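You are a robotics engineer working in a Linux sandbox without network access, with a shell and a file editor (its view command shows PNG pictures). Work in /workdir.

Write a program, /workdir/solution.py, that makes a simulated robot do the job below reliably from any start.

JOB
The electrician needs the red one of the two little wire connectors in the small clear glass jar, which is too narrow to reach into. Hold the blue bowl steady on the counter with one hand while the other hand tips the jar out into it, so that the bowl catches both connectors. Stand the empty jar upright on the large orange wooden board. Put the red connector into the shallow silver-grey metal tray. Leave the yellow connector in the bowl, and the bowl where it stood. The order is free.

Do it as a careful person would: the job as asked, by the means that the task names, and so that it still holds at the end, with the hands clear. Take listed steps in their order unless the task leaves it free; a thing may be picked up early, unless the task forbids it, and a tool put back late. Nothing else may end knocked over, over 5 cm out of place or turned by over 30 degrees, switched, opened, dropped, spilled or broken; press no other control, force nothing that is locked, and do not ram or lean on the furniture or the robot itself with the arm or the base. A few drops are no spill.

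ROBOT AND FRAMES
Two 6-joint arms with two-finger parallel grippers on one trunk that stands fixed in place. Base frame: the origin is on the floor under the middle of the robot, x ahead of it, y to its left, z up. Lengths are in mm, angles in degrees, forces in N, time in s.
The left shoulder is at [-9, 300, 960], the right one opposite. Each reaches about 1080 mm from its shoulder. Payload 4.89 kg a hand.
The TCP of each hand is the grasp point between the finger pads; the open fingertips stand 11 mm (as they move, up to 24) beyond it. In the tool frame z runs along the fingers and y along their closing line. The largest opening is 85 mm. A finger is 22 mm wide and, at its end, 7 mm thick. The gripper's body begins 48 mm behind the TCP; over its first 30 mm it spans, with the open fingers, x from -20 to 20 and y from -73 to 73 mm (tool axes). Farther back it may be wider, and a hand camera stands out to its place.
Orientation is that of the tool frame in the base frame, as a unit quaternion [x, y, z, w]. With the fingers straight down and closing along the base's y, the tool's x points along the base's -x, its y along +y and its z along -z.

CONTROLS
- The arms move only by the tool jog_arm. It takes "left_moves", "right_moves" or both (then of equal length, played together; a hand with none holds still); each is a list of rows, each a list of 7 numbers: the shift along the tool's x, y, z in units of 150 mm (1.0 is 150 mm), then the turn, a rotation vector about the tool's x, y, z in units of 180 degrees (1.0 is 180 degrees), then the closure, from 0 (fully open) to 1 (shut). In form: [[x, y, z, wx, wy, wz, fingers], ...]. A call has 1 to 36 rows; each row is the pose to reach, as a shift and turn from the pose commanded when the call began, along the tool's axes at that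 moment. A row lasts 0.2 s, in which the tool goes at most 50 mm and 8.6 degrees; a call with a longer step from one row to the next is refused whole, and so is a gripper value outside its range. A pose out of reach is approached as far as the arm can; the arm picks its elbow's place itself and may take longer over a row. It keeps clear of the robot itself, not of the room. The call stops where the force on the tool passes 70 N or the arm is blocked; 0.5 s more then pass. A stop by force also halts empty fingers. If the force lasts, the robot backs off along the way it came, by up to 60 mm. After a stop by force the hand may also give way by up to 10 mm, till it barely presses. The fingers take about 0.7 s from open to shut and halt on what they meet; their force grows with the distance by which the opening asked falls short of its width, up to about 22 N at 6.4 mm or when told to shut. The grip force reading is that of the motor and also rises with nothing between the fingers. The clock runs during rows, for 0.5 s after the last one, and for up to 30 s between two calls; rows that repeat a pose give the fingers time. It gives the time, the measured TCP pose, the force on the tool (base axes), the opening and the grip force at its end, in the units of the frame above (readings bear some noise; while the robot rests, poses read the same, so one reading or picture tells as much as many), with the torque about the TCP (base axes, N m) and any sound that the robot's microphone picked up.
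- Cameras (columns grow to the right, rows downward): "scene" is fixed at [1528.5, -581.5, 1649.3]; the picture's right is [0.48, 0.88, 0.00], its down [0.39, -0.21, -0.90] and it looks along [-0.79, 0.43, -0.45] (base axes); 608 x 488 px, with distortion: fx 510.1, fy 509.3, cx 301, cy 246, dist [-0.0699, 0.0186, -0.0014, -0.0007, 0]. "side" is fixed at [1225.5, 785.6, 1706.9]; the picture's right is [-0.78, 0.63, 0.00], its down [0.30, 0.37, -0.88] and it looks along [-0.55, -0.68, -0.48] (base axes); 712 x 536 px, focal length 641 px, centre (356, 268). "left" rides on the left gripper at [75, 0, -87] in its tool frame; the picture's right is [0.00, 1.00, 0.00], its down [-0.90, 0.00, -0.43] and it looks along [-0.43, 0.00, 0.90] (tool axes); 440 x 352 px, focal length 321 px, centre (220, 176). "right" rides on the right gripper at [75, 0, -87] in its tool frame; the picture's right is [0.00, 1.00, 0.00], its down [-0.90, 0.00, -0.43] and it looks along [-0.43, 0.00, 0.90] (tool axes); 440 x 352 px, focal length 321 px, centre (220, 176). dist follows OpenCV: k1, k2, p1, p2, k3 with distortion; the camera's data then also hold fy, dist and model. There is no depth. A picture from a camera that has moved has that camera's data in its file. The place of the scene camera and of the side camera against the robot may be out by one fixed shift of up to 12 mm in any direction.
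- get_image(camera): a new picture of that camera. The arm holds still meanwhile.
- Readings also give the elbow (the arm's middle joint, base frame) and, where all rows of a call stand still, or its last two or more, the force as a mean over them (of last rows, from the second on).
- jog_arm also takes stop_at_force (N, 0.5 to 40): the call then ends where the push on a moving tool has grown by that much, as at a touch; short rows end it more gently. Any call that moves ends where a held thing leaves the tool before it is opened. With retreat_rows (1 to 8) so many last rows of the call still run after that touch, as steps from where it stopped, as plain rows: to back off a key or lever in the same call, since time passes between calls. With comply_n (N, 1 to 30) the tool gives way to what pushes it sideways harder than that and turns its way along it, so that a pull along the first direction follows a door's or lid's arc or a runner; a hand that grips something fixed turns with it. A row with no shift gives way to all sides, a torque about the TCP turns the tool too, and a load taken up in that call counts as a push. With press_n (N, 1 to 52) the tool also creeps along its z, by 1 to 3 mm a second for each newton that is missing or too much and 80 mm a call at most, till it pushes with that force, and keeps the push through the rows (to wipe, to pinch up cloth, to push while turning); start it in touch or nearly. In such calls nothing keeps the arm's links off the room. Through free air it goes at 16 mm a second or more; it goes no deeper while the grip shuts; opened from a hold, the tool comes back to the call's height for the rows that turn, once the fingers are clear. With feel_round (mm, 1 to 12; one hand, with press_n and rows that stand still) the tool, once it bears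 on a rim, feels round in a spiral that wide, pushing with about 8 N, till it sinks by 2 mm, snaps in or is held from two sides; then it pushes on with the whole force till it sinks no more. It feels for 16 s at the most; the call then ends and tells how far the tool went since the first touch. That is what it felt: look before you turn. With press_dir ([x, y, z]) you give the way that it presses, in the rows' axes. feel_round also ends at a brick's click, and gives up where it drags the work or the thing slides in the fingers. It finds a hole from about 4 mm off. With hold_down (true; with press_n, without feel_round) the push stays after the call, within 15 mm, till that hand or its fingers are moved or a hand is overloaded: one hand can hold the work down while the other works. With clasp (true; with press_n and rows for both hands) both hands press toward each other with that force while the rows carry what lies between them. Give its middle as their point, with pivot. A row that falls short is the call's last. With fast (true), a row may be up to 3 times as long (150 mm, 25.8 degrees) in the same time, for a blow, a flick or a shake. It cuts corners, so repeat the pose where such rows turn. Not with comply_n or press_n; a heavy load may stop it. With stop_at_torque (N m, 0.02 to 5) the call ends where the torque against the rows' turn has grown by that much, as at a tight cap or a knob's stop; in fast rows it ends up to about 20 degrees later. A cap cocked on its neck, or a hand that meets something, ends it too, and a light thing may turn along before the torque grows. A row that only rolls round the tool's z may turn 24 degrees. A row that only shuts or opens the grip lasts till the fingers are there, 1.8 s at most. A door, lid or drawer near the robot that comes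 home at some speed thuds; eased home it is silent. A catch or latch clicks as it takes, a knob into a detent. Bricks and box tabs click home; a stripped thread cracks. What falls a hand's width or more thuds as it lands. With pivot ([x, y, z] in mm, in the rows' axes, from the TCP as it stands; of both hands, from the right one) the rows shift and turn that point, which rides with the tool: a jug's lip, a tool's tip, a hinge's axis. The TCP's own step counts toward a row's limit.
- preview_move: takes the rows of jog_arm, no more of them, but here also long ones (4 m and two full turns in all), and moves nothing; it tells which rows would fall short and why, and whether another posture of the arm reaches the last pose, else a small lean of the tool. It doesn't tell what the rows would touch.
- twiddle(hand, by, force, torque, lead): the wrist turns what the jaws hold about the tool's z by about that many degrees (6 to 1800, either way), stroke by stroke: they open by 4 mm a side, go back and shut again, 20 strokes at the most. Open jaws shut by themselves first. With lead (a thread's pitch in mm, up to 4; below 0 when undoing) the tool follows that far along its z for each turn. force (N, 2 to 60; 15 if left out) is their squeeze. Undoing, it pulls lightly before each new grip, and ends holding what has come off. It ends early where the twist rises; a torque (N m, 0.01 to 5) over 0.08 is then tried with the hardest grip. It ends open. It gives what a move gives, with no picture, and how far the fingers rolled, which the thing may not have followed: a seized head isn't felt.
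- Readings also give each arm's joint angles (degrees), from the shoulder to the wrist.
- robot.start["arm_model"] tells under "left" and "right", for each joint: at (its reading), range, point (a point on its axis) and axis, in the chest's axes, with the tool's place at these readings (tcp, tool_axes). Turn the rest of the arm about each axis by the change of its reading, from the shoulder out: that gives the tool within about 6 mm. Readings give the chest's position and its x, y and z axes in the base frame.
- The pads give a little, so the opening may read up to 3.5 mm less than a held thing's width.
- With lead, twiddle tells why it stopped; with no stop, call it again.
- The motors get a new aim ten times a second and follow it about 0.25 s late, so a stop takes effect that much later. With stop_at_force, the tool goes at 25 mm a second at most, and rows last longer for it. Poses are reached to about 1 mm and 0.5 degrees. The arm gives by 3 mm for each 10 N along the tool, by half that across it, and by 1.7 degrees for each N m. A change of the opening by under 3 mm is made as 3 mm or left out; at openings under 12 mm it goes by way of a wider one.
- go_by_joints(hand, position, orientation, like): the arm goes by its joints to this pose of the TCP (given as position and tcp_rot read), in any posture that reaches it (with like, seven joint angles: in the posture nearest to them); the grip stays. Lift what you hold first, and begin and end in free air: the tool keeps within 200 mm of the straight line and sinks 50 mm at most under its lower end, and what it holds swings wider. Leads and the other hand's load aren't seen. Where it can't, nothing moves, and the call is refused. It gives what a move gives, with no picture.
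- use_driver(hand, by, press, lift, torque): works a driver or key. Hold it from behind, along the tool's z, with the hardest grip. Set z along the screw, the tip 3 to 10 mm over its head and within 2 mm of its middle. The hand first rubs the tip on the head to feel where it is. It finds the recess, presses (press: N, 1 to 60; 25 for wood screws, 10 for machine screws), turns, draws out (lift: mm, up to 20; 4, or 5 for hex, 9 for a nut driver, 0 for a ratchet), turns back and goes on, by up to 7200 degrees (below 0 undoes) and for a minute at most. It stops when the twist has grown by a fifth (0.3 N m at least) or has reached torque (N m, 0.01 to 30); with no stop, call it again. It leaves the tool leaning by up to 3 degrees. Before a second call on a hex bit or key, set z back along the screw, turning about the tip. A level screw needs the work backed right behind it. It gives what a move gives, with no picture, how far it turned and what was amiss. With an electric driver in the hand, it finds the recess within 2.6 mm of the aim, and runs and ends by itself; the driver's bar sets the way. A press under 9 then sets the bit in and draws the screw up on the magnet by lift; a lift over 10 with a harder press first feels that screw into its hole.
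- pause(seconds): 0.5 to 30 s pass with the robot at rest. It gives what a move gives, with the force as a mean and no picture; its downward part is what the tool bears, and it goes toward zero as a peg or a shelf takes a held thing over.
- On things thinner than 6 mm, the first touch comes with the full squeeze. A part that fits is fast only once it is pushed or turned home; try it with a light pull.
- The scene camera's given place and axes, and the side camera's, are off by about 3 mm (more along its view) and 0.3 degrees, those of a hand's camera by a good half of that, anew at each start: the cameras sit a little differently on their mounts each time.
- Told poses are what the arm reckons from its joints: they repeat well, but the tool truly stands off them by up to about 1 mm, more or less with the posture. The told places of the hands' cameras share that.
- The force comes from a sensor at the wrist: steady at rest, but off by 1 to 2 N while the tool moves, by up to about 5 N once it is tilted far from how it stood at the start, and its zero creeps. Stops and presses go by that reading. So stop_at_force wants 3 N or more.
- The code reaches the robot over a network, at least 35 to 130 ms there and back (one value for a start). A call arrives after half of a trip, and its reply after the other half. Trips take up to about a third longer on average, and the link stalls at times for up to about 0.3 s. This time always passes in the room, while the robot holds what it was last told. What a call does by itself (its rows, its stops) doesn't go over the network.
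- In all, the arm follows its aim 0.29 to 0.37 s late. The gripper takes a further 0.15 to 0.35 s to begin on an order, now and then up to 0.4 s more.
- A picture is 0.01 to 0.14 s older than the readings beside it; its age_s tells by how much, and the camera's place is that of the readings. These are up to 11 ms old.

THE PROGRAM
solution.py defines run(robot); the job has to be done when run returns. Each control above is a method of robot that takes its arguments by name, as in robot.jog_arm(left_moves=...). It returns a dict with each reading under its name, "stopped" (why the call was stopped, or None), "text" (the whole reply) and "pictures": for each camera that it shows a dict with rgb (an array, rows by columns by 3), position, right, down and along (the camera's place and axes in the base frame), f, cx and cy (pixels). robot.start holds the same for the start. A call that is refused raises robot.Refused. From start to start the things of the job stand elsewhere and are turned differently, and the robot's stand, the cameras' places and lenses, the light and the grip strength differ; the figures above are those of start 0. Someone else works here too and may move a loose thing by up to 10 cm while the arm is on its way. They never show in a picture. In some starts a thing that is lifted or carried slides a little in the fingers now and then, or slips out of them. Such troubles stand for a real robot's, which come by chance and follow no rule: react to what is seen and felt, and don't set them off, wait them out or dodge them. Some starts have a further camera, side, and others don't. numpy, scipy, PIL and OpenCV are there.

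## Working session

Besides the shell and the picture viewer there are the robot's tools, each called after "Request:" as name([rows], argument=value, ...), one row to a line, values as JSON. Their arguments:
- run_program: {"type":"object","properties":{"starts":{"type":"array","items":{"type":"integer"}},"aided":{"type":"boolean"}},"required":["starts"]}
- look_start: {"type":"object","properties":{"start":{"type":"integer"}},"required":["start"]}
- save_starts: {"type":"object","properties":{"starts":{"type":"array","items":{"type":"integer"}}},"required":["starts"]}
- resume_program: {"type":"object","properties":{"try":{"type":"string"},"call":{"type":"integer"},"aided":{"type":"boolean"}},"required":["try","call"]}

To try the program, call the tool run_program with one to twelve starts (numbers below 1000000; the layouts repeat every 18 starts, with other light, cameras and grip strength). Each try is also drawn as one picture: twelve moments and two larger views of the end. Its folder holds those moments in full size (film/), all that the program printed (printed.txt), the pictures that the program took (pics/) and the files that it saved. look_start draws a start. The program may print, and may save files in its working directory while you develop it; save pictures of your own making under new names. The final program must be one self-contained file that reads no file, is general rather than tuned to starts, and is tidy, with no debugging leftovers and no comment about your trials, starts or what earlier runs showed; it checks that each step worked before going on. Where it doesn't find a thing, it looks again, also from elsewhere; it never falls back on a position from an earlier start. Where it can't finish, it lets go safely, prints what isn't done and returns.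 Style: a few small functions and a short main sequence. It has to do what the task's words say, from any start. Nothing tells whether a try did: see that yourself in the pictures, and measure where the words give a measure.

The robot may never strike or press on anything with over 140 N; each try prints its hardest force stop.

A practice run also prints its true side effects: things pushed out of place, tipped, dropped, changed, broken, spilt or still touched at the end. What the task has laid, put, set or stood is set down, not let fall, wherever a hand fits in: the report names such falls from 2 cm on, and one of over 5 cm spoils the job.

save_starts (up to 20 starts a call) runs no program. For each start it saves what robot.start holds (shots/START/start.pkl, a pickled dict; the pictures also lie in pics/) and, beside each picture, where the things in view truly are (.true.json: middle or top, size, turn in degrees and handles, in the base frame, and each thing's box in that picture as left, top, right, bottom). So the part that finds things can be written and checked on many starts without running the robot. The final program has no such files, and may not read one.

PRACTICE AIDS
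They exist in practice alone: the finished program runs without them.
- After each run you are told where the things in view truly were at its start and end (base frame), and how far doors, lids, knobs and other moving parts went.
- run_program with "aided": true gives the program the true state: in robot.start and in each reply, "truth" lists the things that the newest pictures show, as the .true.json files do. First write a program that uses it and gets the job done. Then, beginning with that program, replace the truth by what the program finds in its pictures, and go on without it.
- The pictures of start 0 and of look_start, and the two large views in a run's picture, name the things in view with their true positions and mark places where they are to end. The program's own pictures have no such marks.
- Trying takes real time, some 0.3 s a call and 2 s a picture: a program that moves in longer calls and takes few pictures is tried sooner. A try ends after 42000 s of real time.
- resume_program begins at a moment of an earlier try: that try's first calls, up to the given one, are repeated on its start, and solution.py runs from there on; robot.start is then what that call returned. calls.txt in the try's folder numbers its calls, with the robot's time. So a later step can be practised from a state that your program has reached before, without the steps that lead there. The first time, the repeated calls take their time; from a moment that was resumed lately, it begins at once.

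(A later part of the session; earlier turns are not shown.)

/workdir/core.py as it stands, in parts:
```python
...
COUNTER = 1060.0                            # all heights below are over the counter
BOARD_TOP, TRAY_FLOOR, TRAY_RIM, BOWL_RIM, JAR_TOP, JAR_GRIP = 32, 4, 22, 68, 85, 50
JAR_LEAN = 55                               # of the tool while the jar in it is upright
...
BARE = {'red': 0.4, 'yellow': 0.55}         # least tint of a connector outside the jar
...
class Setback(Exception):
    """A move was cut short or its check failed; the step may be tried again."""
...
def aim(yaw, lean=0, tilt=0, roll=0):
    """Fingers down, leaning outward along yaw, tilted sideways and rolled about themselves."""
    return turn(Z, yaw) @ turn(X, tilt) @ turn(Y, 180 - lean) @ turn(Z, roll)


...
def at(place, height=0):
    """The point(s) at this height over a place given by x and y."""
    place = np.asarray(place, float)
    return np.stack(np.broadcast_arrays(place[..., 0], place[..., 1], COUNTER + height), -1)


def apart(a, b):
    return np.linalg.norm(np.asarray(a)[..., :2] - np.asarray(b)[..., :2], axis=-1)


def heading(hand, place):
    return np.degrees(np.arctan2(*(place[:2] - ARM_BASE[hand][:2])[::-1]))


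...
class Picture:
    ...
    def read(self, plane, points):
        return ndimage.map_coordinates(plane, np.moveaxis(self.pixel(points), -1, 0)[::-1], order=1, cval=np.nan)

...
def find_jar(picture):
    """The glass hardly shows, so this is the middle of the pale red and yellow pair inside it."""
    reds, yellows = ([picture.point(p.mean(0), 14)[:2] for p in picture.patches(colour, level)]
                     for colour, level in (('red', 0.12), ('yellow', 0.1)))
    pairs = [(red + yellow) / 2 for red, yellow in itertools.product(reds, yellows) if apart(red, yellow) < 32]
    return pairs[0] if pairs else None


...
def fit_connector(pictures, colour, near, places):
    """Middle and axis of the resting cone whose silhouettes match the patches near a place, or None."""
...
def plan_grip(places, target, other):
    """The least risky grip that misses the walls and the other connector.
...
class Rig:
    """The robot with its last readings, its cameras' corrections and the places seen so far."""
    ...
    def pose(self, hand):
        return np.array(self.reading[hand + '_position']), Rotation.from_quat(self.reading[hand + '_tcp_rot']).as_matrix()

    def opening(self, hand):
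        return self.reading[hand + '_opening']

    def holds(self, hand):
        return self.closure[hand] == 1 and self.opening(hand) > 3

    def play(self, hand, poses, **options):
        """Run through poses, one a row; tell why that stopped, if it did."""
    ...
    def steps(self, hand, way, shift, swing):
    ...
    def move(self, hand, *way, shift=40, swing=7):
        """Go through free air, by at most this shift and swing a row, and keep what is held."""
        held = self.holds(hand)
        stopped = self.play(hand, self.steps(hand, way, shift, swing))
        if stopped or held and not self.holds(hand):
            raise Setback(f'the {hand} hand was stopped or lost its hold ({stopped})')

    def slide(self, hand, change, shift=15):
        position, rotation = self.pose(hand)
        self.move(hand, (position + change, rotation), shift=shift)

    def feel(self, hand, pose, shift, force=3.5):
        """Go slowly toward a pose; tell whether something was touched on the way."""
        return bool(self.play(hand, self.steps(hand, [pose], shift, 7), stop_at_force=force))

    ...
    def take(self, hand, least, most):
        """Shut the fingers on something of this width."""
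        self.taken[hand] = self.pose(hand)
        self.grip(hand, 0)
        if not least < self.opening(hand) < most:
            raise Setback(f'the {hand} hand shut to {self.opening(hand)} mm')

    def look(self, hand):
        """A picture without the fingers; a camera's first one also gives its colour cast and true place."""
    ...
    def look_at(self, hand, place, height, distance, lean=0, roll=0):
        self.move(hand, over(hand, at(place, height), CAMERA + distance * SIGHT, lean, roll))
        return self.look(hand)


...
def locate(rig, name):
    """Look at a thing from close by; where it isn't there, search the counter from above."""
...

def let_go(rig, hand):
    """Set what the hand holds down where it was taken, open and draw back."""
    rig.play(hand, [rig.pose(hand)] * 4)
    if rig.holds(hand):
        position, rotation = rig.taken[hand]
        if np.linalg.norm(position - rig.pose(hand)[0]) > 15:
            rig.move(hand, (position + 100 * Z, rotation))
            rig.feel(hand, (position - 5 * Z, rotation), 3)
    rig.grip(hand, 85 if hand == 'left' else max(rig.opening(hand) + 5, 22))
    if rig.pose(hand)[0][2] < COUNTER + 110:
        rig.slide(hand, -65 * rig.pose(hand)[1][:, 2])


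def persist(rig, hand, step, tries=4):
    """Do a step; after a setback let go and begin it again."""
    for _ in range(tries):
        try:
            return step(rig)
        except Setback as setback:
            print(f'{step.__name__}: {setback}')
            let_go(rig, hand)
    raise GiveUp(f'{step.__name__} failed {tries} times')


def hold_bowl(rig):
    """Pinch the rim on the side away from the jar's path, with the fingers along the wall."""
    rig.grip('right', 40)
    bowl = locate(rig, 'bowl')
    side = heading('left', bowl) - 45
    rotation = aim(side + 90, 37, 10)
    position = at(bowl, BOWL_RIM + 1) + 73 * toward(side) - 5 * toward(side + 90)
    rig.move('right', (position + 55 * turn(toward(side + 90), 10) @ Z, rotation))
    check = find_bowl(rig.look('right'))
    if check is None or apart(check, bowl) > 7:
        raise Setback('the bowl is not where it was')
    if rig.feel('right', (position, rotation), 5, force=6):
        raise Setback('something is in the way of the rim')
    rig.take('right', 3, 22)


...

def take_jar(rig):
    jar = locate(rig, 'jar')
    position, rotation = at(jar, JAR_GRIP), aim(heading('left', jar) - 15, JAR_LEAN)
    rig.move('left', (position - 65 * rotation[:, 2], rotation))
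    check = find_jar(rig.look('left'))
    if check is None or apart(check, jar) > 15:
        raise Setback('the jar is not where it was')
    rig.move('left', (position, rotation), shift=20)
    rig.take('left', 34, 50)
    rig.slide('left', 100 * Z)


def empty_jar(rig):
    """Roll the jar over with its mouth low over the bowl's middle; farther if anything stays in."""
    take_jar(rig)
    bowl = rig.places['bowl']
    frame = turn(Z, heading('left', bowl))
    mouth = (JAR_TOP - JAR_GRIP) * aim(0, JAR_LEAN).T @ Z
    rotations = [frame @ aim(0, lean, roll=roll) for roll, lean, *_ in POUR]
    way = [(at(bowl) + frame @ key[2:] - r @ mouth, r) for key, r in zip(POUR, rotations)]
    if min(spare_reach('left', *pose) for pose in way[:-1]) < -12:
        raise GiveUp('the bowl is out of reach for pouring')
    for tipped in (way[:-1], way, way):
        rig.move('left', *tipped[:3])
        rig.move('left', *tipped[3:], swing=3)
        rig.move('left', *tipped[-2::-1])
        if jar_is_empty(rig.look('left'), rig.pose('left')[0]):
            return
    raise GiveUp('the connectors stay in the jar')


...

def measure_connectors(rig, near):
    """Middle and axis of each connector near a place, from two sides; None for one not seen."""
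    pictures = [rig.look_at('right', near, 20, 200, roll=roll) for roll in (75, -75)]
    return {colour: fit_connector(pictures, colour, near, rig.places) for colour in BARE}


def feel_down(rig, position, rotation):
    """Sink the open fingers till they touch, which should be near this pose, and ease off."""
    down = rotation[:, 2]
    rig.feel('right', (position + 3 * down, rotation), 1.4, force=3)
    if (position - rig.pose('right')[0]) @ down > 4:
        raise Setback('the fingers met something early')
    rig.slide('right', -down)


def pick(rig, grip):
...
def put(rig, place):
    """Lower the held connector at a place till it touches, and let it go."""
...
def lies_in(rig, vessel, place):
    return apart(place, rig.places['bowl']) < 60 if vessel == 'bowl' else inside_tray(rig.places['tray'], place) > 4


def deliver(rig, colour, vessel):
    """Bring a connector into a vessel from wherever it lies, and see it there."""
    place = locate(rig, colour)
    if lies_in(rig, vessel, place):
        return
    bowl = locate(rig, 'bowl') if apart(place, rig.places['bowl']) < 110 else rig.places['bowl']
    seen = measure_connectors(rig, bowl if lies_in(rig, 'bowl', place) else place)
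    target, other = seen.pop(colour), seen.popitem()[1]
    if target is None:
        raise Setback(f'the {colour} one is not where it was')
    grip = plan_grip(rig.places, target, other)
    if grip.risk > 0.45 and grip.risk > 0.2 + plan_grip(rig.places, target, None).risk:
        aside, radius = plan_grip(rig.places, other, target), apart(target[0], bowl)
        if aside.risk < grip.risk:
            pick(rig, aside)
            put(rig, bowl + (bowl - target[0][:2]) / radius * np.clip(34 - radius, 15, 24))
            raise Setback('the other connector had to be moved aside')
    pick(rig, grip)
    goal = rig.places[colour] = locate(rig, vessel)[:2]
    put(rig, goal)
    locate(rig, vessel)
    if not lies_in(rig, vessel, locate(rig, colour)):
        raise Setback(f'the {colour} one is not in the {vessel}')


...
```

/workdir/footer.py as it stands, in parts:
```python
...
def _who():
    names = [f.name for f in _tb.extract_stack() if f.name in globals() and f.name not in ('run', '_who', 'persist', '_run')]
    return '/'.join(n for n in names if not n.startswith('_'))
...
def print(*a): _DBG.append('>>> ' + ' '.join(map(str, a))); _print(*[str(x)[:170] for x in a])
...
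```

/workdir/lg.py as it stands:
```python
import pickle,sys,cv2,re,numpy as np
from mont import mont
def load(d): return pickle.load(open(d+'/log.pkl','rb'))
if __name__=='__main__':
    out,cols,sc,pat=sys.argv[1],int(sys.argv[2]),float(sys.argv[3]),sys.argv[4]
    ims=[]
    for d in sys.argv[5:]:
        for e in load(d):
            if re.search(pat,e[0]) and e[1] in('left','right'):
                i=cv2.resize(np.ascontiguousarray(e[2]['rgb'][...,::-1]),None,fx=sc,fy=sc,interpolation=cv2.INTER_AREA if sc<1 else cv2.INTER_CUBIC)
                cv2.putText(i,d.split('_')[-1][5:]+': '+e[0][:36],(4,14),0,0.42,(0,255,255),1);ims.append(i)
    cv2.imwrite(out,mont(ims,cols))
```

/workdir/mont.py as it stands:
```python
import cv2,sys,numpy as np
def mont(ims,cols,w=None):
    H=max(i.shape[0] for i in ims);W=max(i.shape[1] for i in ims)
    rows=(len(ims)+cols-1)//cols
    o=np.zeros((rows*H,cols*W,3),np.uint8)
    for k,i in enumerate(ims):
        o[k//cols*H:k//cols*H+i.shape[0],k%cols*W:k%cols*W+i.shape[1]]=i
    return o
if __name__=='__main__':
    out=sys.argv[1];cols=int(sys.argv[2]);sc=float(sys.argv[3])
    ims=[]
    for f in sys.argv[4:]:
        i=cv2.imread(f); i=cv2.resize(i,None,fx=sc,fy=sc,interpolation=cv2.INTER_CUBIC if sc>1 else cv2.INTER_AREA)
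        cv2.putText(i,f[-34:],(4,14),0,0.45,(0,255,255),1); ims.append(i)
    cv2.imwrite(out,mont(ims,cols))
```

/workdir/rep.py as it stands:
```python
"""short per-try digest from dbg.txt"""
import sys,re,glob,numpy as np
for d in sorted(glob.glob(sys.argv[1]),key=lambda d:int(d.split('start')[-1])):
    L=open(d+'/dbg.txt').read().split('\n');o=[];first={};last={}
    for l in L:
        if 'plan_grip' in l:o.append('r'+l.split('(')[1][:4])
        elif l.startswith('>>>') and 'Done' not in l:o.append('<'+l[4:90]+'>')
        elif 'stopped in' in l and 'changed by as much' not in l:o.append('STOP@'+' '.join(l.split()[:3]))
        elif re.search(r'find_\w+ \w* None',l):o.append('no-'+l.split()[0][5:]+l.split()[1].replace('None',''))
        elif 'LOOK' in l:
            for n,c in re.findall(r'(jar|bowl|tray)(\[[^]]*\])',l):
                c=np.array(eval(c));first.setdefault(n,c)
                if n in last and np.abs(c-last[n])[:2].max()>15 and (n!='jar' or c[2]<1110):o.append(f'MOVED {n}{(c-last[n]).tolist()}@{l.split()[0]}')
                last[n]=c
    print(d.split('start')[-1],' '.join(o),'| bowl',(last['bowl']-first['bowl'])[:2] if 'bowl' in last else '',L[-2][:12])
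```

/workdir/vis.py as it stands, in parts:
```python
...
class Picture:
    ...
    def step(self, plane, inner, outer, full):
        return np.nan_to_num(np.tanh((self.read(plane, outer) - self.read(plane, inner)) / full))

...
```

```bash
cd /workdir && python3 - <<'EOF'
s=open('core.py').read()
old=s[s.index("def let_go(rig, hand):"):s.index("def hold_bowl(rig):")]
new='''def let_go(rig, hand):
    """Set what the hand holds down where it was taken, open and draw back."""
    rig.play(hand, [rig.pose(hand)] * 4)
    if rig.holds(hand):
        position, rotation = rig.taken[hand]
        if np.linalg.norm(position - rig.pose(hand)[0]) > 15:
            rig.play(hand, rig.steps(hand, [(position + 100 * Z, rotation)], 30, 7))
            rig.feel(hand, (position - 5 * Z, rotation), 3)
    rig.grip(hand, 85 if hand == 'left' else max(rig.opening(hand) + 8, 22))
    position, rotation = rig.pose(hand)
    if position[2] < COUNTER + 110:
        rig.play(hand, rig.steps(hand, [(position - 75 * rotation[:, 2], rotation)], 15, 7))


def attempt(rig, hand, step, tries=4):
    """Do a step; after a setback let go and begin it again. Tell whether it was done."""
    for _ in range(tries):
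        try:
            step(rig)
            return True
        except (Setback, GiveUp, rig.robot.Refused) as reason:
            print(f'{step.__name__}: {reason}')
            let_go(rig, hand)
            if not isinstance(reason, Setback):
                break
    return False


def survey(rig):
    for name in ('jar', 'board', 'tray'):
        locate(rig, name)


'''
s=s.replace(old,new)
old=s[s.index("def take_jar(rig):"):s.index("def empty_jar(rig):")]
new='''def take_jar(rig):
    jar = locate(rig, 'jar')
    position, rotation = at(jar, JAR_GRIP), aim(heading('left', jar) - 15, JAR_LEAN)
    for distance in (115, 55):
        rig.move('left', (position - distance * rotation[:, 2], rotation))
        check = find_jar(rig.look('left'))
        if check is None or apart(check, jar) > 15:
            raise Setback('the jar is not where it was')
    rig.move('left', (position, rotation), shift=20)
    rig.take('left', 34, 50)
    rig.slide('left', 100 * Z)


'''
s=s.replace(old,new)
old=s[s.index("def measure_connectors("):s.index("def feel_down(")]
new='''def measure_connectors(rig, colour, near):
    """Middle and axis of this connector and, if it lies near as well, of the other one."""
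    pictures = [rig.look_at('right', near, 20, 200, roll=roll) for roll in (75, -75)]
    seen = {each: fit_connector(pictures, each, near, rig.places) for each in BARE}
    if seen[colour] is None:
        raise Setback(f'the {colour} one is not where it was')
    return seen.pop(colour), seen.popitem()[1]


'''
s=s.replace(old,new)
old=s[s.index("def deliver(rig, colour, vessel):"):]
new='''def make_room(rig, grip, target, other):
    """Where the other connector spoils the grip, lay it across the bowl; tell whether that was done."""
    if grip.risk < 0.45 or grip.risk < 0.2 + plan_grip(rig.places, target, None).risk:
        return False
    aside = plan_grip(rig.places, other, target)
    if aside.risk > grip.risk:
        return False
    bowl = rig.places['bowl']
    radius = apart(target[0], bowl)
    pick(rig, aside)
    put(rig, bowl + (bowl - target[0][:2]) / radius * np.clip(34 - radius, 15, 24))
    return True


def deliver(rig, colour, vessel):
    """Bring a connector into a vessel from wherever it lies, and see it there."""
    rig.places.setdefault(colour, rig.places['bowl'])
    place = locate(rig, colour)
    if lies_in(rig, vessel, place):
        return
    for may_make_room in (True, True, False):
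        if apart(place, rig.places['bowl']) < 110:
            locate(rig, 'bowl')
        target, other = measure_connectors(rig, colour, rig.places['bowl'] if lies_in(rig, 'bowl', place) else place)
        grip = plan_grip(rig.places, target, other)
        if not (may_make_room and make_room(rig, grip, target, other)):
            break
    pick(rig, grip)
    rig.places[colour] = locate(rig, vessel)[:2]
    put(rig, rig.places[colour])
    locate(rig, vessel)
    if not lies_in(rig, vessel, locate(rig, colour)):
        raise Setback(f'the {colour} one is not in the {vessel}')


def sort_connectors(rig):
    deliver(rig, 'red', 'tray')
    deliver(rig, 'yellow', 'bowl')


def run(robot):
    rig = Rig(robot)
    held = attempt(rig, 'left', survey) and attempt(rig, 'right', hold_bowl)
    emptied = held and attempt(rig, 'left', empty_jar)
    stood = emptied and attempt(rig, 'left', stand_jar, tries=1)
    released = held and attempt(rig, 'right', release_bowl, tries=1)
    parted = emptied and attempt(rig, 'right', sort_connectors, tries=8)
    jobs = {'tip the jar out into the held bowl': emptied, 'stand the jar on the board': stood,
            'leave the red connector in the tray and the yellow one in the bowl': parted}
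    undone = [job for job, done in jobs.items() if not done]
    print('Not done: ' + '; '.join(undone) if undone else 'Done.')
'''
s=s.replace(old,new)
s=s.replace("    released = held and attempt(rig, 'right', release_bowl, tries=1)\n","    if held:\n        attempt(rig, 'right', release_bowl, tries=1)\n")
open('core.py','w').write(s)
s=open('footer.py').read()
s=s.replace("'persist'","'attempt'")
open('footer.py','w').write(s)
EOF
cat core.py footer.py > solution.py; python3 -c "import solution"
```

```text
(no output)
```

Request:
run_program(starts=[29,30,31,32,33,34,35,36,37,38,39,40], aided=true)

```text
start 29: the program ran to its end; ended at 131 s after 73 calls; force stops 0; side effects: none; picture: runs/011_start29/film.png
truly, at the start (base frame, mm): cereal bowl middle [711.0, -110.0, 1094.0], turned -53.0 degrees; small jar middle [710.0, 50.0, 1103.0], turned -90.0 degrees; veneered shelf board middle [848.0, 355.0, 1084.0], turned -130.0 degrees; wire connector middle [710.0, 58.0, 1076.0], turned -90.0 degrees; drip tray middle [721.0, -641.0, 1071.0], turned 148.0 degrees; wire connector middle [710.0, 42.0, 1076.0], turned -90.0 degrees
truly, at the end (base frame, mm): cereal bowl middle [714.0, -110.0, 1094.0], turned -56.0 degrees; small jar middle [875.0, 472.0, 1135.0], turned -57.0 degrees; veneered shelf board middle [848.0, 355.0, 1084.0], turned -130.0 degrees; wire connector middle [722.0, -645.0, 1070.0], turned -116.0 degrees; drip tray middle [721.0, -641.0, 1071.0], turned 148.0 degrees; wire connector middle [703.0, -102.0, 1074.0], turned -32.0 degrees; wall plug bag middle [783.0, 585.0, 1107.0], turned -130.0 degrees; plywood offcut middle [846.0, 367.0, 1068.0], turned -132.0 degrees; steel pipe sleeve middle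 [961.0, 397.0, 1109.0], turned -90.0 degrees; screw bag middle [639.0, 582.0, 1080.0], turned -125.0 degrees; drill bit middle [711.0, 125.0, 1063.0], turned -130.0 degrees; tool belt middle [964.0, 654.0, 1122.0], turned -132.0 degrees; drill bit middle [648.0, 173.0, 1063.0], turned -160.0 degrees; first bar clamp jaw middle [713.0, 741.0, 1072.0], slid to 0.0 (shut -44.0, open 130.0); screw case middle [1030.0, -100.0, 1074.0], turned -90.0 degrees; bit pack middle [1000.0, -350.0, 1065.0], turned -90.0 degrees
truly, parts that move: first bar clamp jaw slides from -44 (shut) to 130 (open) mm: 0 at the start, 0 to 0 on the way, 0 at the end
Done.

start 30: the program ran to its end; ended at 177 s after 96 calls; force stops 0; side effects: none; picture: runs/011_start30/film.png
truly, at the start (base frame, mm): cereal bowl middle [748.0, 41.0, 1094.0], turned -80.0 degrees; small jar middle [710.0, 200.0, 1103.0], turned -90.0 degrees; veneered shelf board middle [848.0, 505.0, 1084.0], turned -130.0 degrees; wire connector middle [710.0, 208.0, 1076.0], turned -90.0 degrees; drip tray middle [830.0, -389.0, 1071.0], turned 122.0 degrees; wire connector middle [710.0, 192.0, 1076.0], turned -90.0 degrees
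truly, at the end (base frame, mm): cereal bowl middle [751.0, 42.0, 1094.0], turned -83.0 degrees; small jar middle [881.0, 558.0, 1135.0], turned -48.0 degrees; veneered shelf board middle [848.0, 505.0, 1084.0], turned -130.0 degrees; wire connector middle [817.0, -383.0, 1070.0], turned -108.0 degrees; drip tray middle [830.0, -389.0, 1071.0], turned 122.0 degrees; wire connector middle [741.0, 36.0, 1074.0], turned -151.0 degrees; plywood offcut middle [846.0, 517.0, 1068.0], turned -132.0 degrees; steel pipe sleeve middle [961.0, 547.0, 1109.0], turned -90.0 degrees; wall plug bag middle [783.0, 735.0, 1107.0], turned -130.0 degrees; drill bit middle [711.0, 275.0, 1063.0], turned -130.0 degrees; screw bag middle [639.0, 732.0, 1080.0], turned -125.0 degrees; screw case middle [1030.0, 50.0, 1074.0], turned -90.0 degrees; drill bit middle [648.0, 323.0, 1063.0], turned -160.0 degrees; tool belt middle [964.0, 804.0, 1122.0], turned -132.0 degrees; first bar clamp release middle [726.0, 852.0, 1072.0], slid to -0.0 (shut 0.0, open 5.0); bit pack middle [1000.0, -200.0, 1065.0], turned -90.0 degrees
truly, parts that move: first bar clamp release slides from 0 (shut) to 5 (open) mm: -0 at the start, -0 to -0 on the way, -0 at the end; far first counter drawer slides from 0 (shut) to 300 (open) mm: 0 at the start, 0 to 0 on the way, 0 at the end
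Done.

start 31: the program ran to its end; ended at 223 s after 111 calls; force stops 0; side effects: none; picture: runs/011_start31/film.png
truly, at the start (base frame, mm): cereal bowl middle [778.0, -12.0, 1094.0], turned -180.0 degrees; small jar middle [710.0, 100.0, 1103.0], turned -90.0 degrees; veneered shelf board middle [848.0, 405.0, 1084.0], turned -130.0 degrees; wire connector middle [710.0, 108.0, 1076.0], turned -90.0 degrees; drip tray middle [865.0, -381.0, 1071.0], turned 66.0 degrees; wire connector middle [710.0, 92.0, 1076.0], turned -90.0 degrees; drill bit middle [648.0, 223.0, 1063.0], turned -160.0 degrees
truly, at the end (base frame, mm): cereal bowl middle [779.0, -13.0, 1094.0], turned 179.0 degrees; small jar middle [870.0, 428.0, 1135.0], turned -49.0 degrees; veneered shelf board middle [848.0, 405.0, 1084.0], turned -130.0 degrees; wire connector middle [858.0, -382.0, 1070.0], turned -99.0 degrees; drip tray middle [865.0, -381.0, 1071.0], turned 66.0 degrees; wire connector middle [756.0, -13.0, 1074.0], turned -2.0 degrees; plywood offcut middle [846.0, 417.0, 1068.0], turned -132.0 degrees; steel pipe sleeve middle [961.0, 447.0, 1109.0], turned -90.0 degrees; drill bit middle [711.0, 175.0, 1063.0], turned -130.0 degrees; wall plug bag middle [783.0, 635.0, 1107.0], turned -130.0 degrees; drill bit middle [648.0, 223.0, 1063.0], turned -160.0 degrees; screw case middle [1030.0, -50.0, 1074.0], turned -90.0 degrees; screw bag middle [639.0, 632.0, 1080.0], turned -125.0 degrees; tool belt middle [964.0, 704.0, 1122.0], turned -132.0 degrees; first bar clamp release middle [726.0, 752.0, 1072.0], slid to -0.0 (shut 0.0, open 5.0); bit pack middle [1000.0, -300.0, 1065.0], turned -90.0 degrees
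truly, parts that move: first bar clamp release slides from 0 (shut) to 5 (open) mm: -0 at the start, -0 to -0 on the way, -0 at the end
Done.

start 32: the program ran to its end; ended at 179 s after 93 calls; force stops 0; side effects: none; picture: runs/011_start32/film.png
truly, at the start (base frame, mm): cereal bowl middle [678.0, -63.0, 1094.0], turned -29.0 degrees; small jar middle [710.0, 200.0, 1103.0], turned -90.0 degrees; veneered shelf board middle [848.0, 505.0, 1084.0], turned -130.0 degrees; wire connector middle [710.0, 208.0, 1076.0], turned -90.0 degrees; drip tray middle [772.0, -410.0, 1071.0], turned -120.0 degrees; wire connector middle [710.0, 192.0, 1076.0], turned -90.0 degrees
truly, at the end (base frame, mm): cereal bowl middle [678.0, -61.0, 1094.0], turned -29.0 degrees; small jar middle [886.0, 579.0, 1135.0], turned -54.0 degrees; veneered shelf board middle [848.0, 505.0, 1084.0], turned -130.0 degrees; wire connector middle [763.0, -411.0, 1070.0], turned 111.0 degrees; drip tray middle [772.0, -410.0, 1071.0], turned -120.0 degrees; wire connector middle [684.0, -45.0, 1074.0], turned 100.0 degrees; steel pipe sleeve middle [961.0, 547.0, 1109.0], turned -90.0 degrees; wall plug bag middle [783.0, 735.0, 1107.0], turned -130.0 degrees; screw bag middle [639.0, 732.0, 1080.0], turned -125.0 degrees; tool belt middle [964.0, 804.0, 1122.0], turned -132.0 degrees; drill bit middle [648.0, 323.0, 1063.0], turned -160.0 degrees; drill bit middle [711.0, 275.0, 1063.0], turned -130.0 degrees; bit pack middle [1000.0, -200.0, 1065.0], turned -90.0 degrees; bar clamp middle [714.0, 851.0, 1072.0], turned -152.0 degrees; screw case middle [1030.0, 50.0, 1074.0], turned -90.0 degrees; first bar clamp jaw middle [713.0, 891.0, 1072.0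], slid to 0.0 (shut -44.0, open 130.0)
truly, parts that move: first bar clamp jaw slides from -44 (shut) to 130 (open) mm: 0 at the start, 0 to 0 on the way, 0 at the end
Done.

start 33: the program ran to its end; ended at 128 s after 76 calls; force stops 0; side effects: none; picture: runs/011_start33/film.png
truly, at the start (base frame, mm): cereal bowl middle [769.0, -153.0, 1094.0], turned 93.0 degrees; small jar middle [710.0, 200.0, 1103.0], turned -90.0 degrees; veneered shelf board middle [848.0, 505.0, 1084.0], turned -130.0 degrees; wire connector middle [710.0, 208.0, 1076.0], turned -90.0 degrees; drip tray middle [786.0, -438.0, 1071.0], turned -94.0 degrees; wire connector middle [710.0, 192.0, 1076.0], turned -90.0 degrees
truly, at the end (base frame, mm): cereal bowl middle [771.0, -153.0, 1094.0], turned 91.0 degrees; small jar middle [884.0, 574.0, 1135.0], turned -46.0 degrees; veneered shelf board middle [848.0, 505.0, 1084.0], turned -130.0 degrees; wire connector middle [783.0, -442.0, 1070.0], turned -153.0 degrees; drip tray middle [786.0, -438.0, 1071.0], turned -94.0 degrees; wire connector middle [762.0, -137.0, 1074.0], turned -98.0 degrees; steel pipe sleeve middle [961.0, 547.0, 1109.0], turned -90.0 degrees; wall plug bag middle [783.0, 735.0, 1107.0], turned -130.0 degrees; bit pack middle [1000.0, -200.0, 1065.0], turned -90.0 degrees; screw bag middle [639.0, 732.0, 1080.0], turned -125.0 degrees; tool belt middle [964.0, 804.0, 1122.0], turned -132.0 degrees; drill bit middle [648.0, 323.0, 1063.0], turned -160.0 degrees; drill bit middle [711.0, 275.0, 1063.0], turned -130.0 degrees; screw case middle [1030.0, 50.0, 1074.0], turned -90.0 degrees; bar clamp middle [714.0, 851.0, 1072.0], turned -152.0 degrees
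Done.

start 34: the program ran to its end; ended at 106 s after 67 calls; force stops 0; side effects: none; picture: runs/011_start34/film.png
truly, at the start (base frame, mm): cereal bowl middle [802.0, 28.0, 1094.0], turned -12.0 degrees; small jar middle [710.0, 200.0, 1103.0], turned -90.0 degrees; veneered shelf board middle [848.0, 505.0, 1084.0], turned -130.0 degrees; wire connector middle [710.0, 208.0, 1076.0], turned -90.0 degrees; drip tray middle [700.0, -425.0, 1071.0], turned 120.0 degrees; wire connector middle [710.0, 192.0, 1076.0], turned -90.0 degrees
truly, at the end (base frame, mm): cereal bowl middle [805.0, 31.0, 1094.0], turned -15.0 degrees; small jar middle [883.0, 535.0, 1135.0], turned -54.0 degrees; veneered shelf board middle [848.0, 505.0, 1084.0], turned -130.0 degrees; wire connector middle [810.0, 23.0, 1074.0], turned -122.0 degrees; drip tray middle [700.0, -425.0, 1071.0], turned 120.0 degrees; wire connector middle [821.0, 47.0, 1074.0], turned 158.0 degrees; plywood offcut middle [846.0, 517.0, 1068.0], turned -132.0 degrees; steel pipe sleeve middle [961.0, 547.0, 1109.0], turned -90.0 degrees; screw case middle [1030.0, 50.0, 1074.0], turned -90.0 degrees; wall plug bag middle [783.0, 735.0, 1107.0], turned -130.0 degrees; drill bit middle [711.0, 275.0, 1063.0], turned -130.0 degrees; bit pack middle [1000.0, -200.0, 1065.0], turned -90.0 degrees; screw bag middle [639.0, 732.0, 1080.0], turned -125.0 degrees; drill bit middle [648.0, 323.0, 1063.0], turned -160.0 degrees; tool belt middle [964.0, 804.0, 1122.0], turned -132.0 degrees; first bar clamp release middle [726.0, 852.0, 1072.0], slid to -0.0 (shut 0.0, open 5.0)
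truly, parts that move: first bar clamp release slides from 0 (shut) to 5 (open) mm: -0 at the start, -0 to -0 on the way, -0 at the end
sort_connectors: row 1 steps farther than a row can; nothing moved
Not done: leave the red connector in the tray and the yellow one in the bowl

start 35: the program ran to its end; ended at 210 s after 110 calls; force stops 0; side effects: none; picture: runs/011_start35/film.png
truly, at the start (base frame, mm): cereal bowl middle [671.0, -162.0, 1094.0], turned -121.0 degrees; small jar middle [610.0, 0.0, 1103.0], turned -90.0 degrees; veneered shelf board middle [748.0, 305.0, 1084.0], turned -130.0 degrees; wire connector middle [610.0, 8.0, 1076.0], turned -90.0 degrees; drip tray middle [608.0, -553.0, 1071.0], turned 116.0 degrees; wire connector middle [610.0, -8.0, 1076.0], turned -90.0 degrees; drill bit middle [548.0, 123.0, 1063.0], turned -160.0 degrees; drill bit middle [611.0, 76.0, 1063.0], turned -130.0 degrees
truly, at the end (base frame, mm): cereal bowl middle [673.0, -159.0, 1094.0], turned -121.0 degrees; small jar middle [763.0, 364.0, 1135.0], turned -42.0 degrees; veneered shelf board middle [748.0, 305.0, 1084.0], turned -130.0 degrees; wire connector middle [608.0, -557.0, 1070.0], turned -117.0 degrees; drip tray middle [608.0, -553.0, 1071.0], turned 116.0 degrees; wire connector middle [683.0, -140.0, 1074.0], turned -112.0 degrees; steel pipe sleeve middle [861.0, 347.0, 1109.0], turned -90.0 degrees; wall plug bag middle [683.0, 535.0, 1107.0], turned -130.0 degrees; drill bit middle [611.0, 76.0, 1063.0], turned -130.0 degrees; screw case middle [930.0, -150.0, 1074.0], turned -90.0 degrees; screw bag middle [539.0, 532.0, 1080.0], turned -125.0 degrees; drill bit middle [548.0, 123.0, 1063.0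], turned -160.0 degrees; tool belt middle [864.0, 604.0, 1122.0], turned -132.0 degrees; bit pack middle [900.0, -400.0, 1065.0], turned -90.0 degrees; bar clamp middle [614.0, 651.0, 1072.0], turned -152.0 degrees; first bar clamp jaw middle [613.0, 691.0, 1072.0], slid to 0.0 (shut -44.0, open 130.0)
truly, parts that move: first bar clamp jaw slides from -44 (shut) to 130 (open) mm: 0 at the start, 0 to 0 on the way, 0 at the end
Done.

start 36: the program ran to its end; ended at 202 s after 105 calls; force stops 0; side effects: none; picture: runs/011_start36/film.png
truly, at the start (base frame, mm): cereal bowl middle [799.0, -277.0, 1094.0], turned 38.0 degrees; small jar middle [710.0, 0.0, 1103.0], turned -90.0 degrees; veneered shelf board middle [848.0, 305.0, 1084.0], turned -130.0 degrees; wire connector middle [710.0, 8.0, 1076.0], turned -90.0 degrees; drip tray middle [739.0, -510.0, 1071.0], turned 48.0 degrees; wire connector middle [710.0, -8.0, 1076.0], turned -90.0 degrees; drill bit middle [648.0, 123.0, 1063.0], turned -160.0 degrees
truly, at the end (base frame, mm): cereal bowl middle [803.0, -283.0, 1094.0], turned 36.0 degrees; small jar middle [867.0, 328.0, 1135.0], turned -49.0 degrees; veneered shelf board middle [848.0, 305.0, 1084.0], turned -130.0 degrees; wire connector middle [738.0, -511.0, 1070.0], turned -94.0 degrees; drip tray middle [739.0, -510.0, 1071.0], turned 48.0 degrees; wire connector middle [803.0, -298.0, 1074.0], turned -86.0 degrees; plywood offcut middle [846.0, 317.0, 1068.0], turned -132.0 degrees; steel pipe sleeve middle [961.0, 347.0, 1109.0], turned -90.0 degrees; wall plug bag middle [783.0, 535.0, 1107.0], turned -130.0 degrees; bit pack middle [1000.0, -400.0, 1065.0], turned -90.0 degrees; screw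 case middle [1030.0, -150.0, 1074.0], turned -90.0 degrees; screw bag middle [639.0, 532.0, 1080.0], turned -125.0 degrees; drill bit middle [648.0, 123.0, 1063.0], turned -160.0 degrees; drill bit middle [711.0, 75.0, 1063.0], turned -130.0 degrees; tool belt middle [964.0, 604.0, 1122.0], turned -132.0 degrees; bar clamp middle [714.0, 651.0, 1072.0], turned -152.0 degrees
truly, parts that move: first bar clamp jaw slides from -44 (shut) to 130 (open) mm: 0 at the start, 0 to 0 on the way, 0 at the end
Done.

start 37: the program ran to its end; ended at 79 s after 61 calls; force stops 0; side effects: none; picture: runs/011_start37/film.png
truly, at the start (base frame, mm): cereal bowl middle [693.0, -67.0, 1094.0], turned -19.0 degrees; small jar middle [710.0, 100.0, 1103.0], turned -90.0 degrees; veneered shelf board middle [848.0, 405.0, 1084.0], turned -130.0 degrees; wire connector middle [710.0, 108.0, 1076.0], turned -90.0 degrees; drip tray middle [610.0, -365.0, 1071.0], turned 4.0 degrees; wire connector middle [710.0, 92.0, 1076.0], turned -90.0 degrees; drill bit middle [648.0, 223.0, 1063.0], turned -160.0 degrees
truly, at the end (base frame, mm): cereal bowl middle [696.0, -66.0, 1094.0], turned -22.0 degrees; small jar middle [708.0, 103.0, 1103.0], turned -108.0 degrees; veneered shelf board middle [848.0, 405.0, 1084.0], turned -130.0 degrees; wire connector middle [710.0, 97.0, 1070.0], turned 173.0 degrees; drip tray middle [610.0, -365.0, 1071.0], turned 4.0 degrees; wire connector middle [702.0, 107.0, 1076.0], turned -20.0 degrees; drill bit middle [648.0, 223.0, 1063.0], turned -160.0 degrees; drill bit middle [711.0, 176.0, 1063.0], turned -130.0 degrees; plywood offcut middle [846.0, 417.0, 1068.0], turned -132.0 degrees; screw case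 middle [1030.0, -50.0, 1074.0], turned -90.0 degrees; bit pack middle [1000.0, -300.0, 1065.0], turned -90.0 degrees; steel pipe sleeve middle [961.0, 447.0, 1109.0], turned -90.0 degrees
empty_jar: the left hand was stopped or lost its hold (stopped in row 7 (left hand): the held thing left the tool; the commanded pose is now the measured one)
empty_jar: the jar is not where it was
empty_jar: the jar is not where it was
empty_jar: the jar is not where it was
Not done: tip the jar out into the held bowl; stand the jar on the board; leave the red connector in the tray and the yellow one in the bowl

start 38: the program ran to its end; ended at 123 s after 71 calls; force stops 0; side effects: none; picture: runs/011_start38/film.png
truly, at the start (base frame, mm): cereal bowl middle [747.0, -166.0, 1094.0], turned 162.0 degrees; small jar middle [710.0, 100.0, 1103.0], turned -90.0 degrees; veneered shelf board middle [848.0, 405.0, 1084.0], turned -130.0 degrees; wire connector middle [710.0, 108.0, 1076.0], turned -90.0 degrees; drip tray middle [744.0, -370.0, 1071.0], turned -40.0 degrees; wire connector middle [710.0, 92.0, 1076.0], turned -90.0 degrees; drill bit middle [648.0, 223.0, 1063.0], turned -160.0 degrees
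truly, at the end (base frame, mm): cereal bowl middle [748.0, -166.0, 1094.0], turned 161.0 degrees; small jar middle [867.0, 437.0, 1135.0], turned -48.0 degrees; veneered shelf board middle [848.0, 405.0, 1084.0], turned -130.0 degrees; wire connector middle [730.0, -371.0, 1070.0], turned 135.0 degrees; drip tray middle [744.0, -370.0, 1071.0], turned -40.0 degrees; wire connector middle [732.0, -184.0, 1074.0], turned -159.0 degrees; plywood offcut middle [846.0, 417.0, 1068.0], turned -132.0 degrees; steel pipe sleeve middle [961.0, 447.0, 1109.0], turned -90.0 degrees; wall plug bag middle [783.0, 635.0, 1107.0], turned -130.0 degrees; screw bag middle [639.0, 632.0, 1080.0], turned -125.0 degrees; bit pack middle [1000.0, -300.0, 1065.0], turned -90.0 degrees; drill bit middle [648.0, 223.0, 1063.0], turned -160.0 degrees; screw case middle [1030.0, -50.0, 1074.0], turned -90.0 degrees; drill bit middle [711.0, 175.0, 1063.0], turned -130.0 degrees; tool belt middle [964.0, 704.0, 1122.0], turned -132.0 degrees; bar clamp middle [714.0, 751.0, 1072.0], turned -152.0 degrees
Done.

start 39: the program ran to its end; ended at 168 s after 91 calls; force stops 0; side effects: none; picture: runs/011_start39/film.png
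truly, at the start (base frame, mm): cereal bowl middle [688.0, -42.0, 1094.0], turned -51.0 degrees; small jar middle [710.0, 100.0, 1103.0], turned -90.0 degrees; veneered shelf board middle [848.0, 405.0, 1084.0], turned -130.0 degrees; wire connector middle [710.0, 108.0, 1076.0], turned -90.0 degrees; drip tray middle [636.0, -335.0, 1071.0], turned 43.0 degrees; wire connector middle [710.0, 92.0, 1076.0], turned -90.0 degrees
truly, at the end (base frame, mm): cereal bowl middle [686.0, -41.0, 1094.0], turned -54.0 degrees; small jar middle [869.0, 512.0, 1135.0], turned -59.0 degrees; veneered shelf board middle [848.0, 405.0, 1084.0], turned -130.0 degrees; wire connector middle [644.0, -334.0, 1070.0], turned -91.0 degrees; drip tray middle [636.0, -335.0, 1071.0], turned 42.0 degrees; wire connector middle [661.0, -35.0, 1074.0], turned -172.0 degrees; wall plug bag middle [783.0, 635.0, 1107.0], turned -130.0 degrees; plywood offcut middle [846.0, 417.0, 1068.0], turned -132.0 degrees; steel pipe sleeve middle [961.0, 447.0, 1109.0], turned -90.0 degrees; drill bit middle [711.0, 176.0, 1063.0], turned -130.0 degrees; screw bag middle [639.0, 632.0, 1080.0], turned -125.0 degrees; drill bit middle [648.0, 223.0, 1063.0], turned -160.0 degrees; tool belt middle [964.0, 704.0, 1122.0], turned -132.0 degrees; first bar clamp release middle [726.0, 753.0, 1072.0], slid to -0.0 (shut 0.0, open 5.0); bar clamp middle [714.0, 751.0, 1072.0], turned -152.0 degrees; first bar clamp jaw middle [713.0, 791.0, 1072.0], slid to 0.0 (shut -44.0, open 130.0)
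truly, parts that move: first bar clamp release slides from 0 (shut) to 5 (open) mm: -0 at the start, -0 to -0 on the way, -0 at the end; first bar clamp jaw slides from -44 (shut) to 130 (open) mm: 0 at the start, 0 to 0 on the way, 0 at the end; first bar clamp trigger turns from 0 (shut) to 20 (open) degrees: -0 at the start, -0 to -0 on the way, -0 at the end
Done.

start 40: the program ran to its end; ended at 166 s after 90 calls; force stops 0; side effects: none; picture: runs/011_start40/film.png
truly, at the start (base frame, mm): cereal bowl middle [794.0, -128.0, 1094.0], turned 180.0 degrees; small jar middle [710.0, 200.0, 1103.0], turned -90.0 degrees; veneered shelf board middle [848.0, 505.0, 1084.0], turned -130.0 degrees; wire connector middle [710.0, 208.0, 1076.0], turned -90.0 degrees; drip tray middle [731.0, -416.0, 1071.0], turned -58.0 degrees; wire connector middle [710.0, 192.0, 1076.0], turned -90.0 degrees
truly, at the end (base frame, mm): cereal bowl middle [797.0, -126.0, 1094.0], turned 175.0 degrees; small jar middle [881.0, 570.0, 1135.0], turned -56.0 degrees; veneered shelf board middle [848.0, 505.0, 1084.0], turned -130.0 degrees; wire connector middle [726.0, -416.0, 1070.0], turned 84.0 degrees; drip tray middle [731.0, -416.0, 1071.0], turned -58.0 degrees; wire connector middle [783.0, -125.0, 1074.0], turned -170.0 degrees; steel pipe sleeve middle [961.0, 547.0, 1109.0], turned -90.0 degrees; wall plug bag middle [783.0, 735.0, 1107.0], turned -130.0 degrees; bit pack middle [1000.0, -200.0, 1065.0], turned -90.0 degrees; screw bag middle [639.0, 732.0, 1080.0], turned -125.0 degrees; screw case middle [1030.0, 50.0, 1074.0], turned -90.0 degrees; tool belt middle [964.0, 804.0, 1122.0], turned -132.0 degrees; drill bit middle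 [648.0, 323.0, 1063.0], turned -160.0 degrees; first bar clamp release middle [726.0, 852.0, 1072.0], slid to -0.0 (shut 0.0, open 5.0); drill bit middle [711.0, 275.0, 1063.0], turned -130.0 degrees; bar clamp middle [714.0, 851.0, 1072.0], turned -152.0 degrees
truly, parts that move: first bar clamp release slides from 0 (shut) to 5 (open) mm: -0 at the start, -0 to -0 on the way, -0 at the end
Done.
```

```bash
cd /workdir && python3 rep.py 'runs/011_*'; tail -12 runs/011_start34/dbg.txt | cut -c1-230; echo; sed -n '/take_jar/,$p' runs/011_start37/dbg.txt | cut -c1-200 | head -42; python3 lg.py v/m.png 4 0.9 'take_jar' runs/011_start37
```

```text
29 no-tray r0.28 | bowl [3 0] >>> Done.
30 no-board no-bowl no-bowl no-bowl r0.72 r0.35 r0.58 r0.45 r0.37 | bowl [3 1] >>> Done.
31 r0.97 r0.64 r0.83 r0.92 r0.65 r0.10 r0.57 | bowl [ 1 -1] >>> Done.
32 no-board r1.15 r0.21 r0.35 r0.27 | bowl [0 2] >>> Done.
33 no-board r0.39 | bowl [2 0] >>> Done.
34 no-board no-bowl no-bowl no-bowl r1.10 r0.20 r0.35 <sort_connectors: row 1 steps farther than a row can; nothing moved> <Not done: leave the red connector in the tray and the yellow one in the bowl> | bowl [3 3] >>> Not done
35 no-tray r1.41 r0.25 r0.75 r0.57 r0.30 r0.13 r0.18 | bowl [2 3] >>> Done.
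36 r1.31 r0.18 r0.47 r0.76 r0.50 r0.06 r0.23 | bowl [ 4 -6] >>> Done.
37 STOP@30 t40.3 empty_jar/take_jar <empty_jar: the left hand was stopped or lost its hold (stopped in row 7 (left hand): t> no-jar <empty_jar: the jar is not where it was> no-jar <empty_jar: the jar is not where it was> no-jar <empty_jar: the jar is not where it was> <Not done: tip the jar out into the held bowl; stand the jar on the board; leave the re> | bowl [3 1] >>> Not done
38 r0.15 | bowl [1 0] >>> Done.
39 r1.99 r0.36 r0.54 r0.45 | bowl [-2  1] >>> Done.
40 no-board r0.68 r0.20 r0.49 r0.21 | bowl [3 2] >>> Done.
   fit_connector yellow ([821.32,47.82,1073.89],[0.09,0.98,-0.15]) val (12.18,-2.09,248.78) 0.1s
   plan_grip  (1.10,[0.41,-0.,-0.91],20.78,[813.66,17.,1096.93],[0.,0.,0.],[813.69,17.,1096.85]) val  0.4s
   plan_grip  (0.20,[0.35,-0.2,-0.91],26.55,[812.15,23.58,1094.59],[0.,0.,-0.],[812.19,23.56,1094.49]) val  0.4s
   plan_grip  (0.35,[0.,0.53,-0.85],24.50,[818.95,38.9,1094.63],[0.,0.,0.],[818.95,38.93,1094.58]) val  0.5s
61 t97.6 sort_connectors/deliver/make_room/pick r n2 [771.0, 29.7, 1179.8] op24.8 F[-0.1, 0.0, 0.6]  
62 t101.0 sort_connectors/deliver/make_room/pick r n26 [797.3, 15.2, 1175.8] op24.8 F[0.2, 1.0, 0.7]  
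63 t101.9 sort_connectors/deliver/make_room/pick r n16 [796.8, 16.3, 1176.1] op24.8 F[0.2, 0.9, 0.5]  
64 t103.2 sort_connectors/deliver/make_room/pick/feel_down r n36 [797.3, 18.5, 1174.1] op24.8 F[0.5, 0.4, 0.5]  
>>> sort_connectors: row 1 steps farther than a row can; nothing moved
66 t105.0 let_go r n5 [797.3, 18.5, 1174.1] op24.8 F[0.5, 0.6, 0.5]  
67 t106.5 let_go r n2 [797.3, 18.5, 1174.1] op32.9 F[0.4, 0.7, 0.3]  
>>> Not done: leave the red connector in the tray and the yellow one in the bowl

22 t31.1 empty_jar/take_jar/locate l n8 [648.7, 130.4, 1226.1] op85.2 F[-0.1, 0.1, 0.4]  
23 LOOK left bowl[696, -66, 1094]t0 jar[710, 100, 1103]t0 connector[710, 108, 1076]t0 tray[610, -365, 1071]t0 connector[710, 92, 1076]t0
   find_jar  [709.17,100.25] val  0.0s
24 t33.0 empty_jar/take_jar l n6 [638.1, 162.2, 1175.8] op85.2 F[-0.1, 0.2, 0.7]  
25 LOOK left bowl[696, -66, 1094]t0 jar[710, 100, 1103]t0 connector[710, 108, 1076]t0 tray[610, -365, 1071]t0 connector[710, 92, 1076]t0
   find_jar  [710.03,99.82] val  0.0s
26 t34.5 empty_jar/take_jar l n3 [675.3, 129.9, 1141.1] op85.2 F[-0.4, 0.4, 0.7]  
27 LOOK left bowl[696, -66, 1094]t0 jar[710, 100, 1103]t0 connector[710, 108, 1076]t0 tray[610, -365, 1071]t0 connector[710, 92, 1076]t0
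   find_jar  [710.6,99.08] val  0.0s
28 t36.1 empty_jar/take_jar l n4 [709.7, 100.6, 1111.1] op85.2 F[-0.4, 0.4, 0.4]  
29 t38.4 empty_jar/take_jar l n2 [709.7, 100.8, 1111.2] op42.4 F[-0.4, 0.3, 0.4]  
30 t40.3 empty_jar/take_jar l n8 [709.7, 100.2, 1204.8] op28.1 F[-0.3, 0.3, 0.3] stopped in row 7 (left hand): the held thing left the tool; the commanded pose is now the  
>>> empty_jar: the left hand was stopped or lost its hold (stopped in row 7 (left hand): the held thing left the tool; the commanded pose is now the measured one)
31 t42.0 let_go l n5 [709.7, 100.2, 1204.7] op0.0 F[-0.4, 0.5, 0.3]  
32 t44.1 let_go l n2 [709.7, 100.2, 1204.7] op85.2 F[-0.4, 0.4, 0.6]  
33 t46.0 empty_jar/take_jar/locate l n6 [647.2, 131.2, 1226.6] op85.2 F[0.0, -0.1, 0.2]  
34 LOOK left bowl[696, -66, 1094]t0 jar[708, 103, 1103]t0 connector[710, 97, 1070]t99 tray[610, -365, 1071]t0 connector[702, 107, 1076]t0
   find_jar  [704.54,102.99] val  0.0s
35 t48.0 empty_jar/take_jar l n6 [633.9, 165.0, 1176.4] op85.2 F[-0.2, 0.0, 0.9]  
36 LOOK left bowl[696, -66, 1094]t0 jar[708, 103, 1103]t0 connector[710, 97, 1070]t99 tray[610, -365, 1071]t0 connector[702, 107, 1076]t0
   find_jar  [700.27,103.62] val  0.0s
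37 t49.4 empty_jar/take_jar l n3 [671.0, 132.9, 1140.9] op85.2 F[-0.4, -0.1, 0.4]  
38 LOOK left bowl[696, -66, 1094]t0 jar[708, 103, 1103]t0 connector[710, 97, 1070]t99 tray[610, -365, 1071]t0 connector[702, 107, 1076]t0
   find_jar  None val  0.0s
>>> empty_jar: the jar is not where it was
39 t51.2 let_go l n5 [670.3, 132.7, 1140.9] op85.2 F[-0.3, 0.4, 0.6]  
40 t52.3 let_go l n2 [670.3, 132.7, 1140.9] op85.2 F[-0.4, -0.1, 0.5]  
41 t54.4 let_go l n7 [624.9, 172.7, 1184.2] op85.2 F[-0.3, 0.2, 0.7]  
42 t56.3 empty_jar/take_jar/locate l n6 [642.9, 133.4, 1226.5] op85.2 F[-0.4, 0.0, 0.5]  
43 LOOK left bowl[696, -66, 1094]t0 jar[708, 103, 1103]t0 connector[710, 97, 1070]t99 tray[610, -365, 1071]t0 connector[702, 107, 1076]t0
   find_jar  [704.95,102.82] val  0.0s
44 t58.3 empty_jar/take_jar l n6 [633.9, 164.9, 1176.3] op85.2 F[0.0, 0.6, 1.3]  
45 LOOK left bowl[696, -66, 1094]t0 jar[708, 103, 1103]t0 connector[710, 97, 1070]t99 tray[610, -365, 1071]t0 connector[702, 107, 1076]t0
   find_jar  [699.95,103.25] val  0.0s
46 t59.7 empty_jar/take_jar l n3 [670.5, 132.7, 1141.3] op85.2 F[-0.3, 0.2, 0.7]  
47 LOOK left bowl[696, -66, 1094]t0 jar[708, 103, 1103]t0 connector[710, 97, 1070]t99 tray[610, -365, 1071]t0 connector[702, 107, 1076]t0
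   find_jar  None val  0.0s
>>> empty_jar: the jar is not where it was
48 t61.5 let_go l n5 [670.6, 132.6, 1141.3] op85.2 F[-0.4, 0.2, 0.6]  
49 t62.6 let_go l n2 [670.6, 132.6, 1141.2] op85.2 F[-0.3, 0.2, 0.5]  
50 t64.7 let_go l n7 [625.0, 173.4, 1184.3] op85.2 F[0.2, 0.2, 0.2]  
51 t66.6 empty_jar/take_jar/locate l n6 [642.6, 133.0, 1226.6] op85.2 F[-0.1, 0.2, 0.0]  
```

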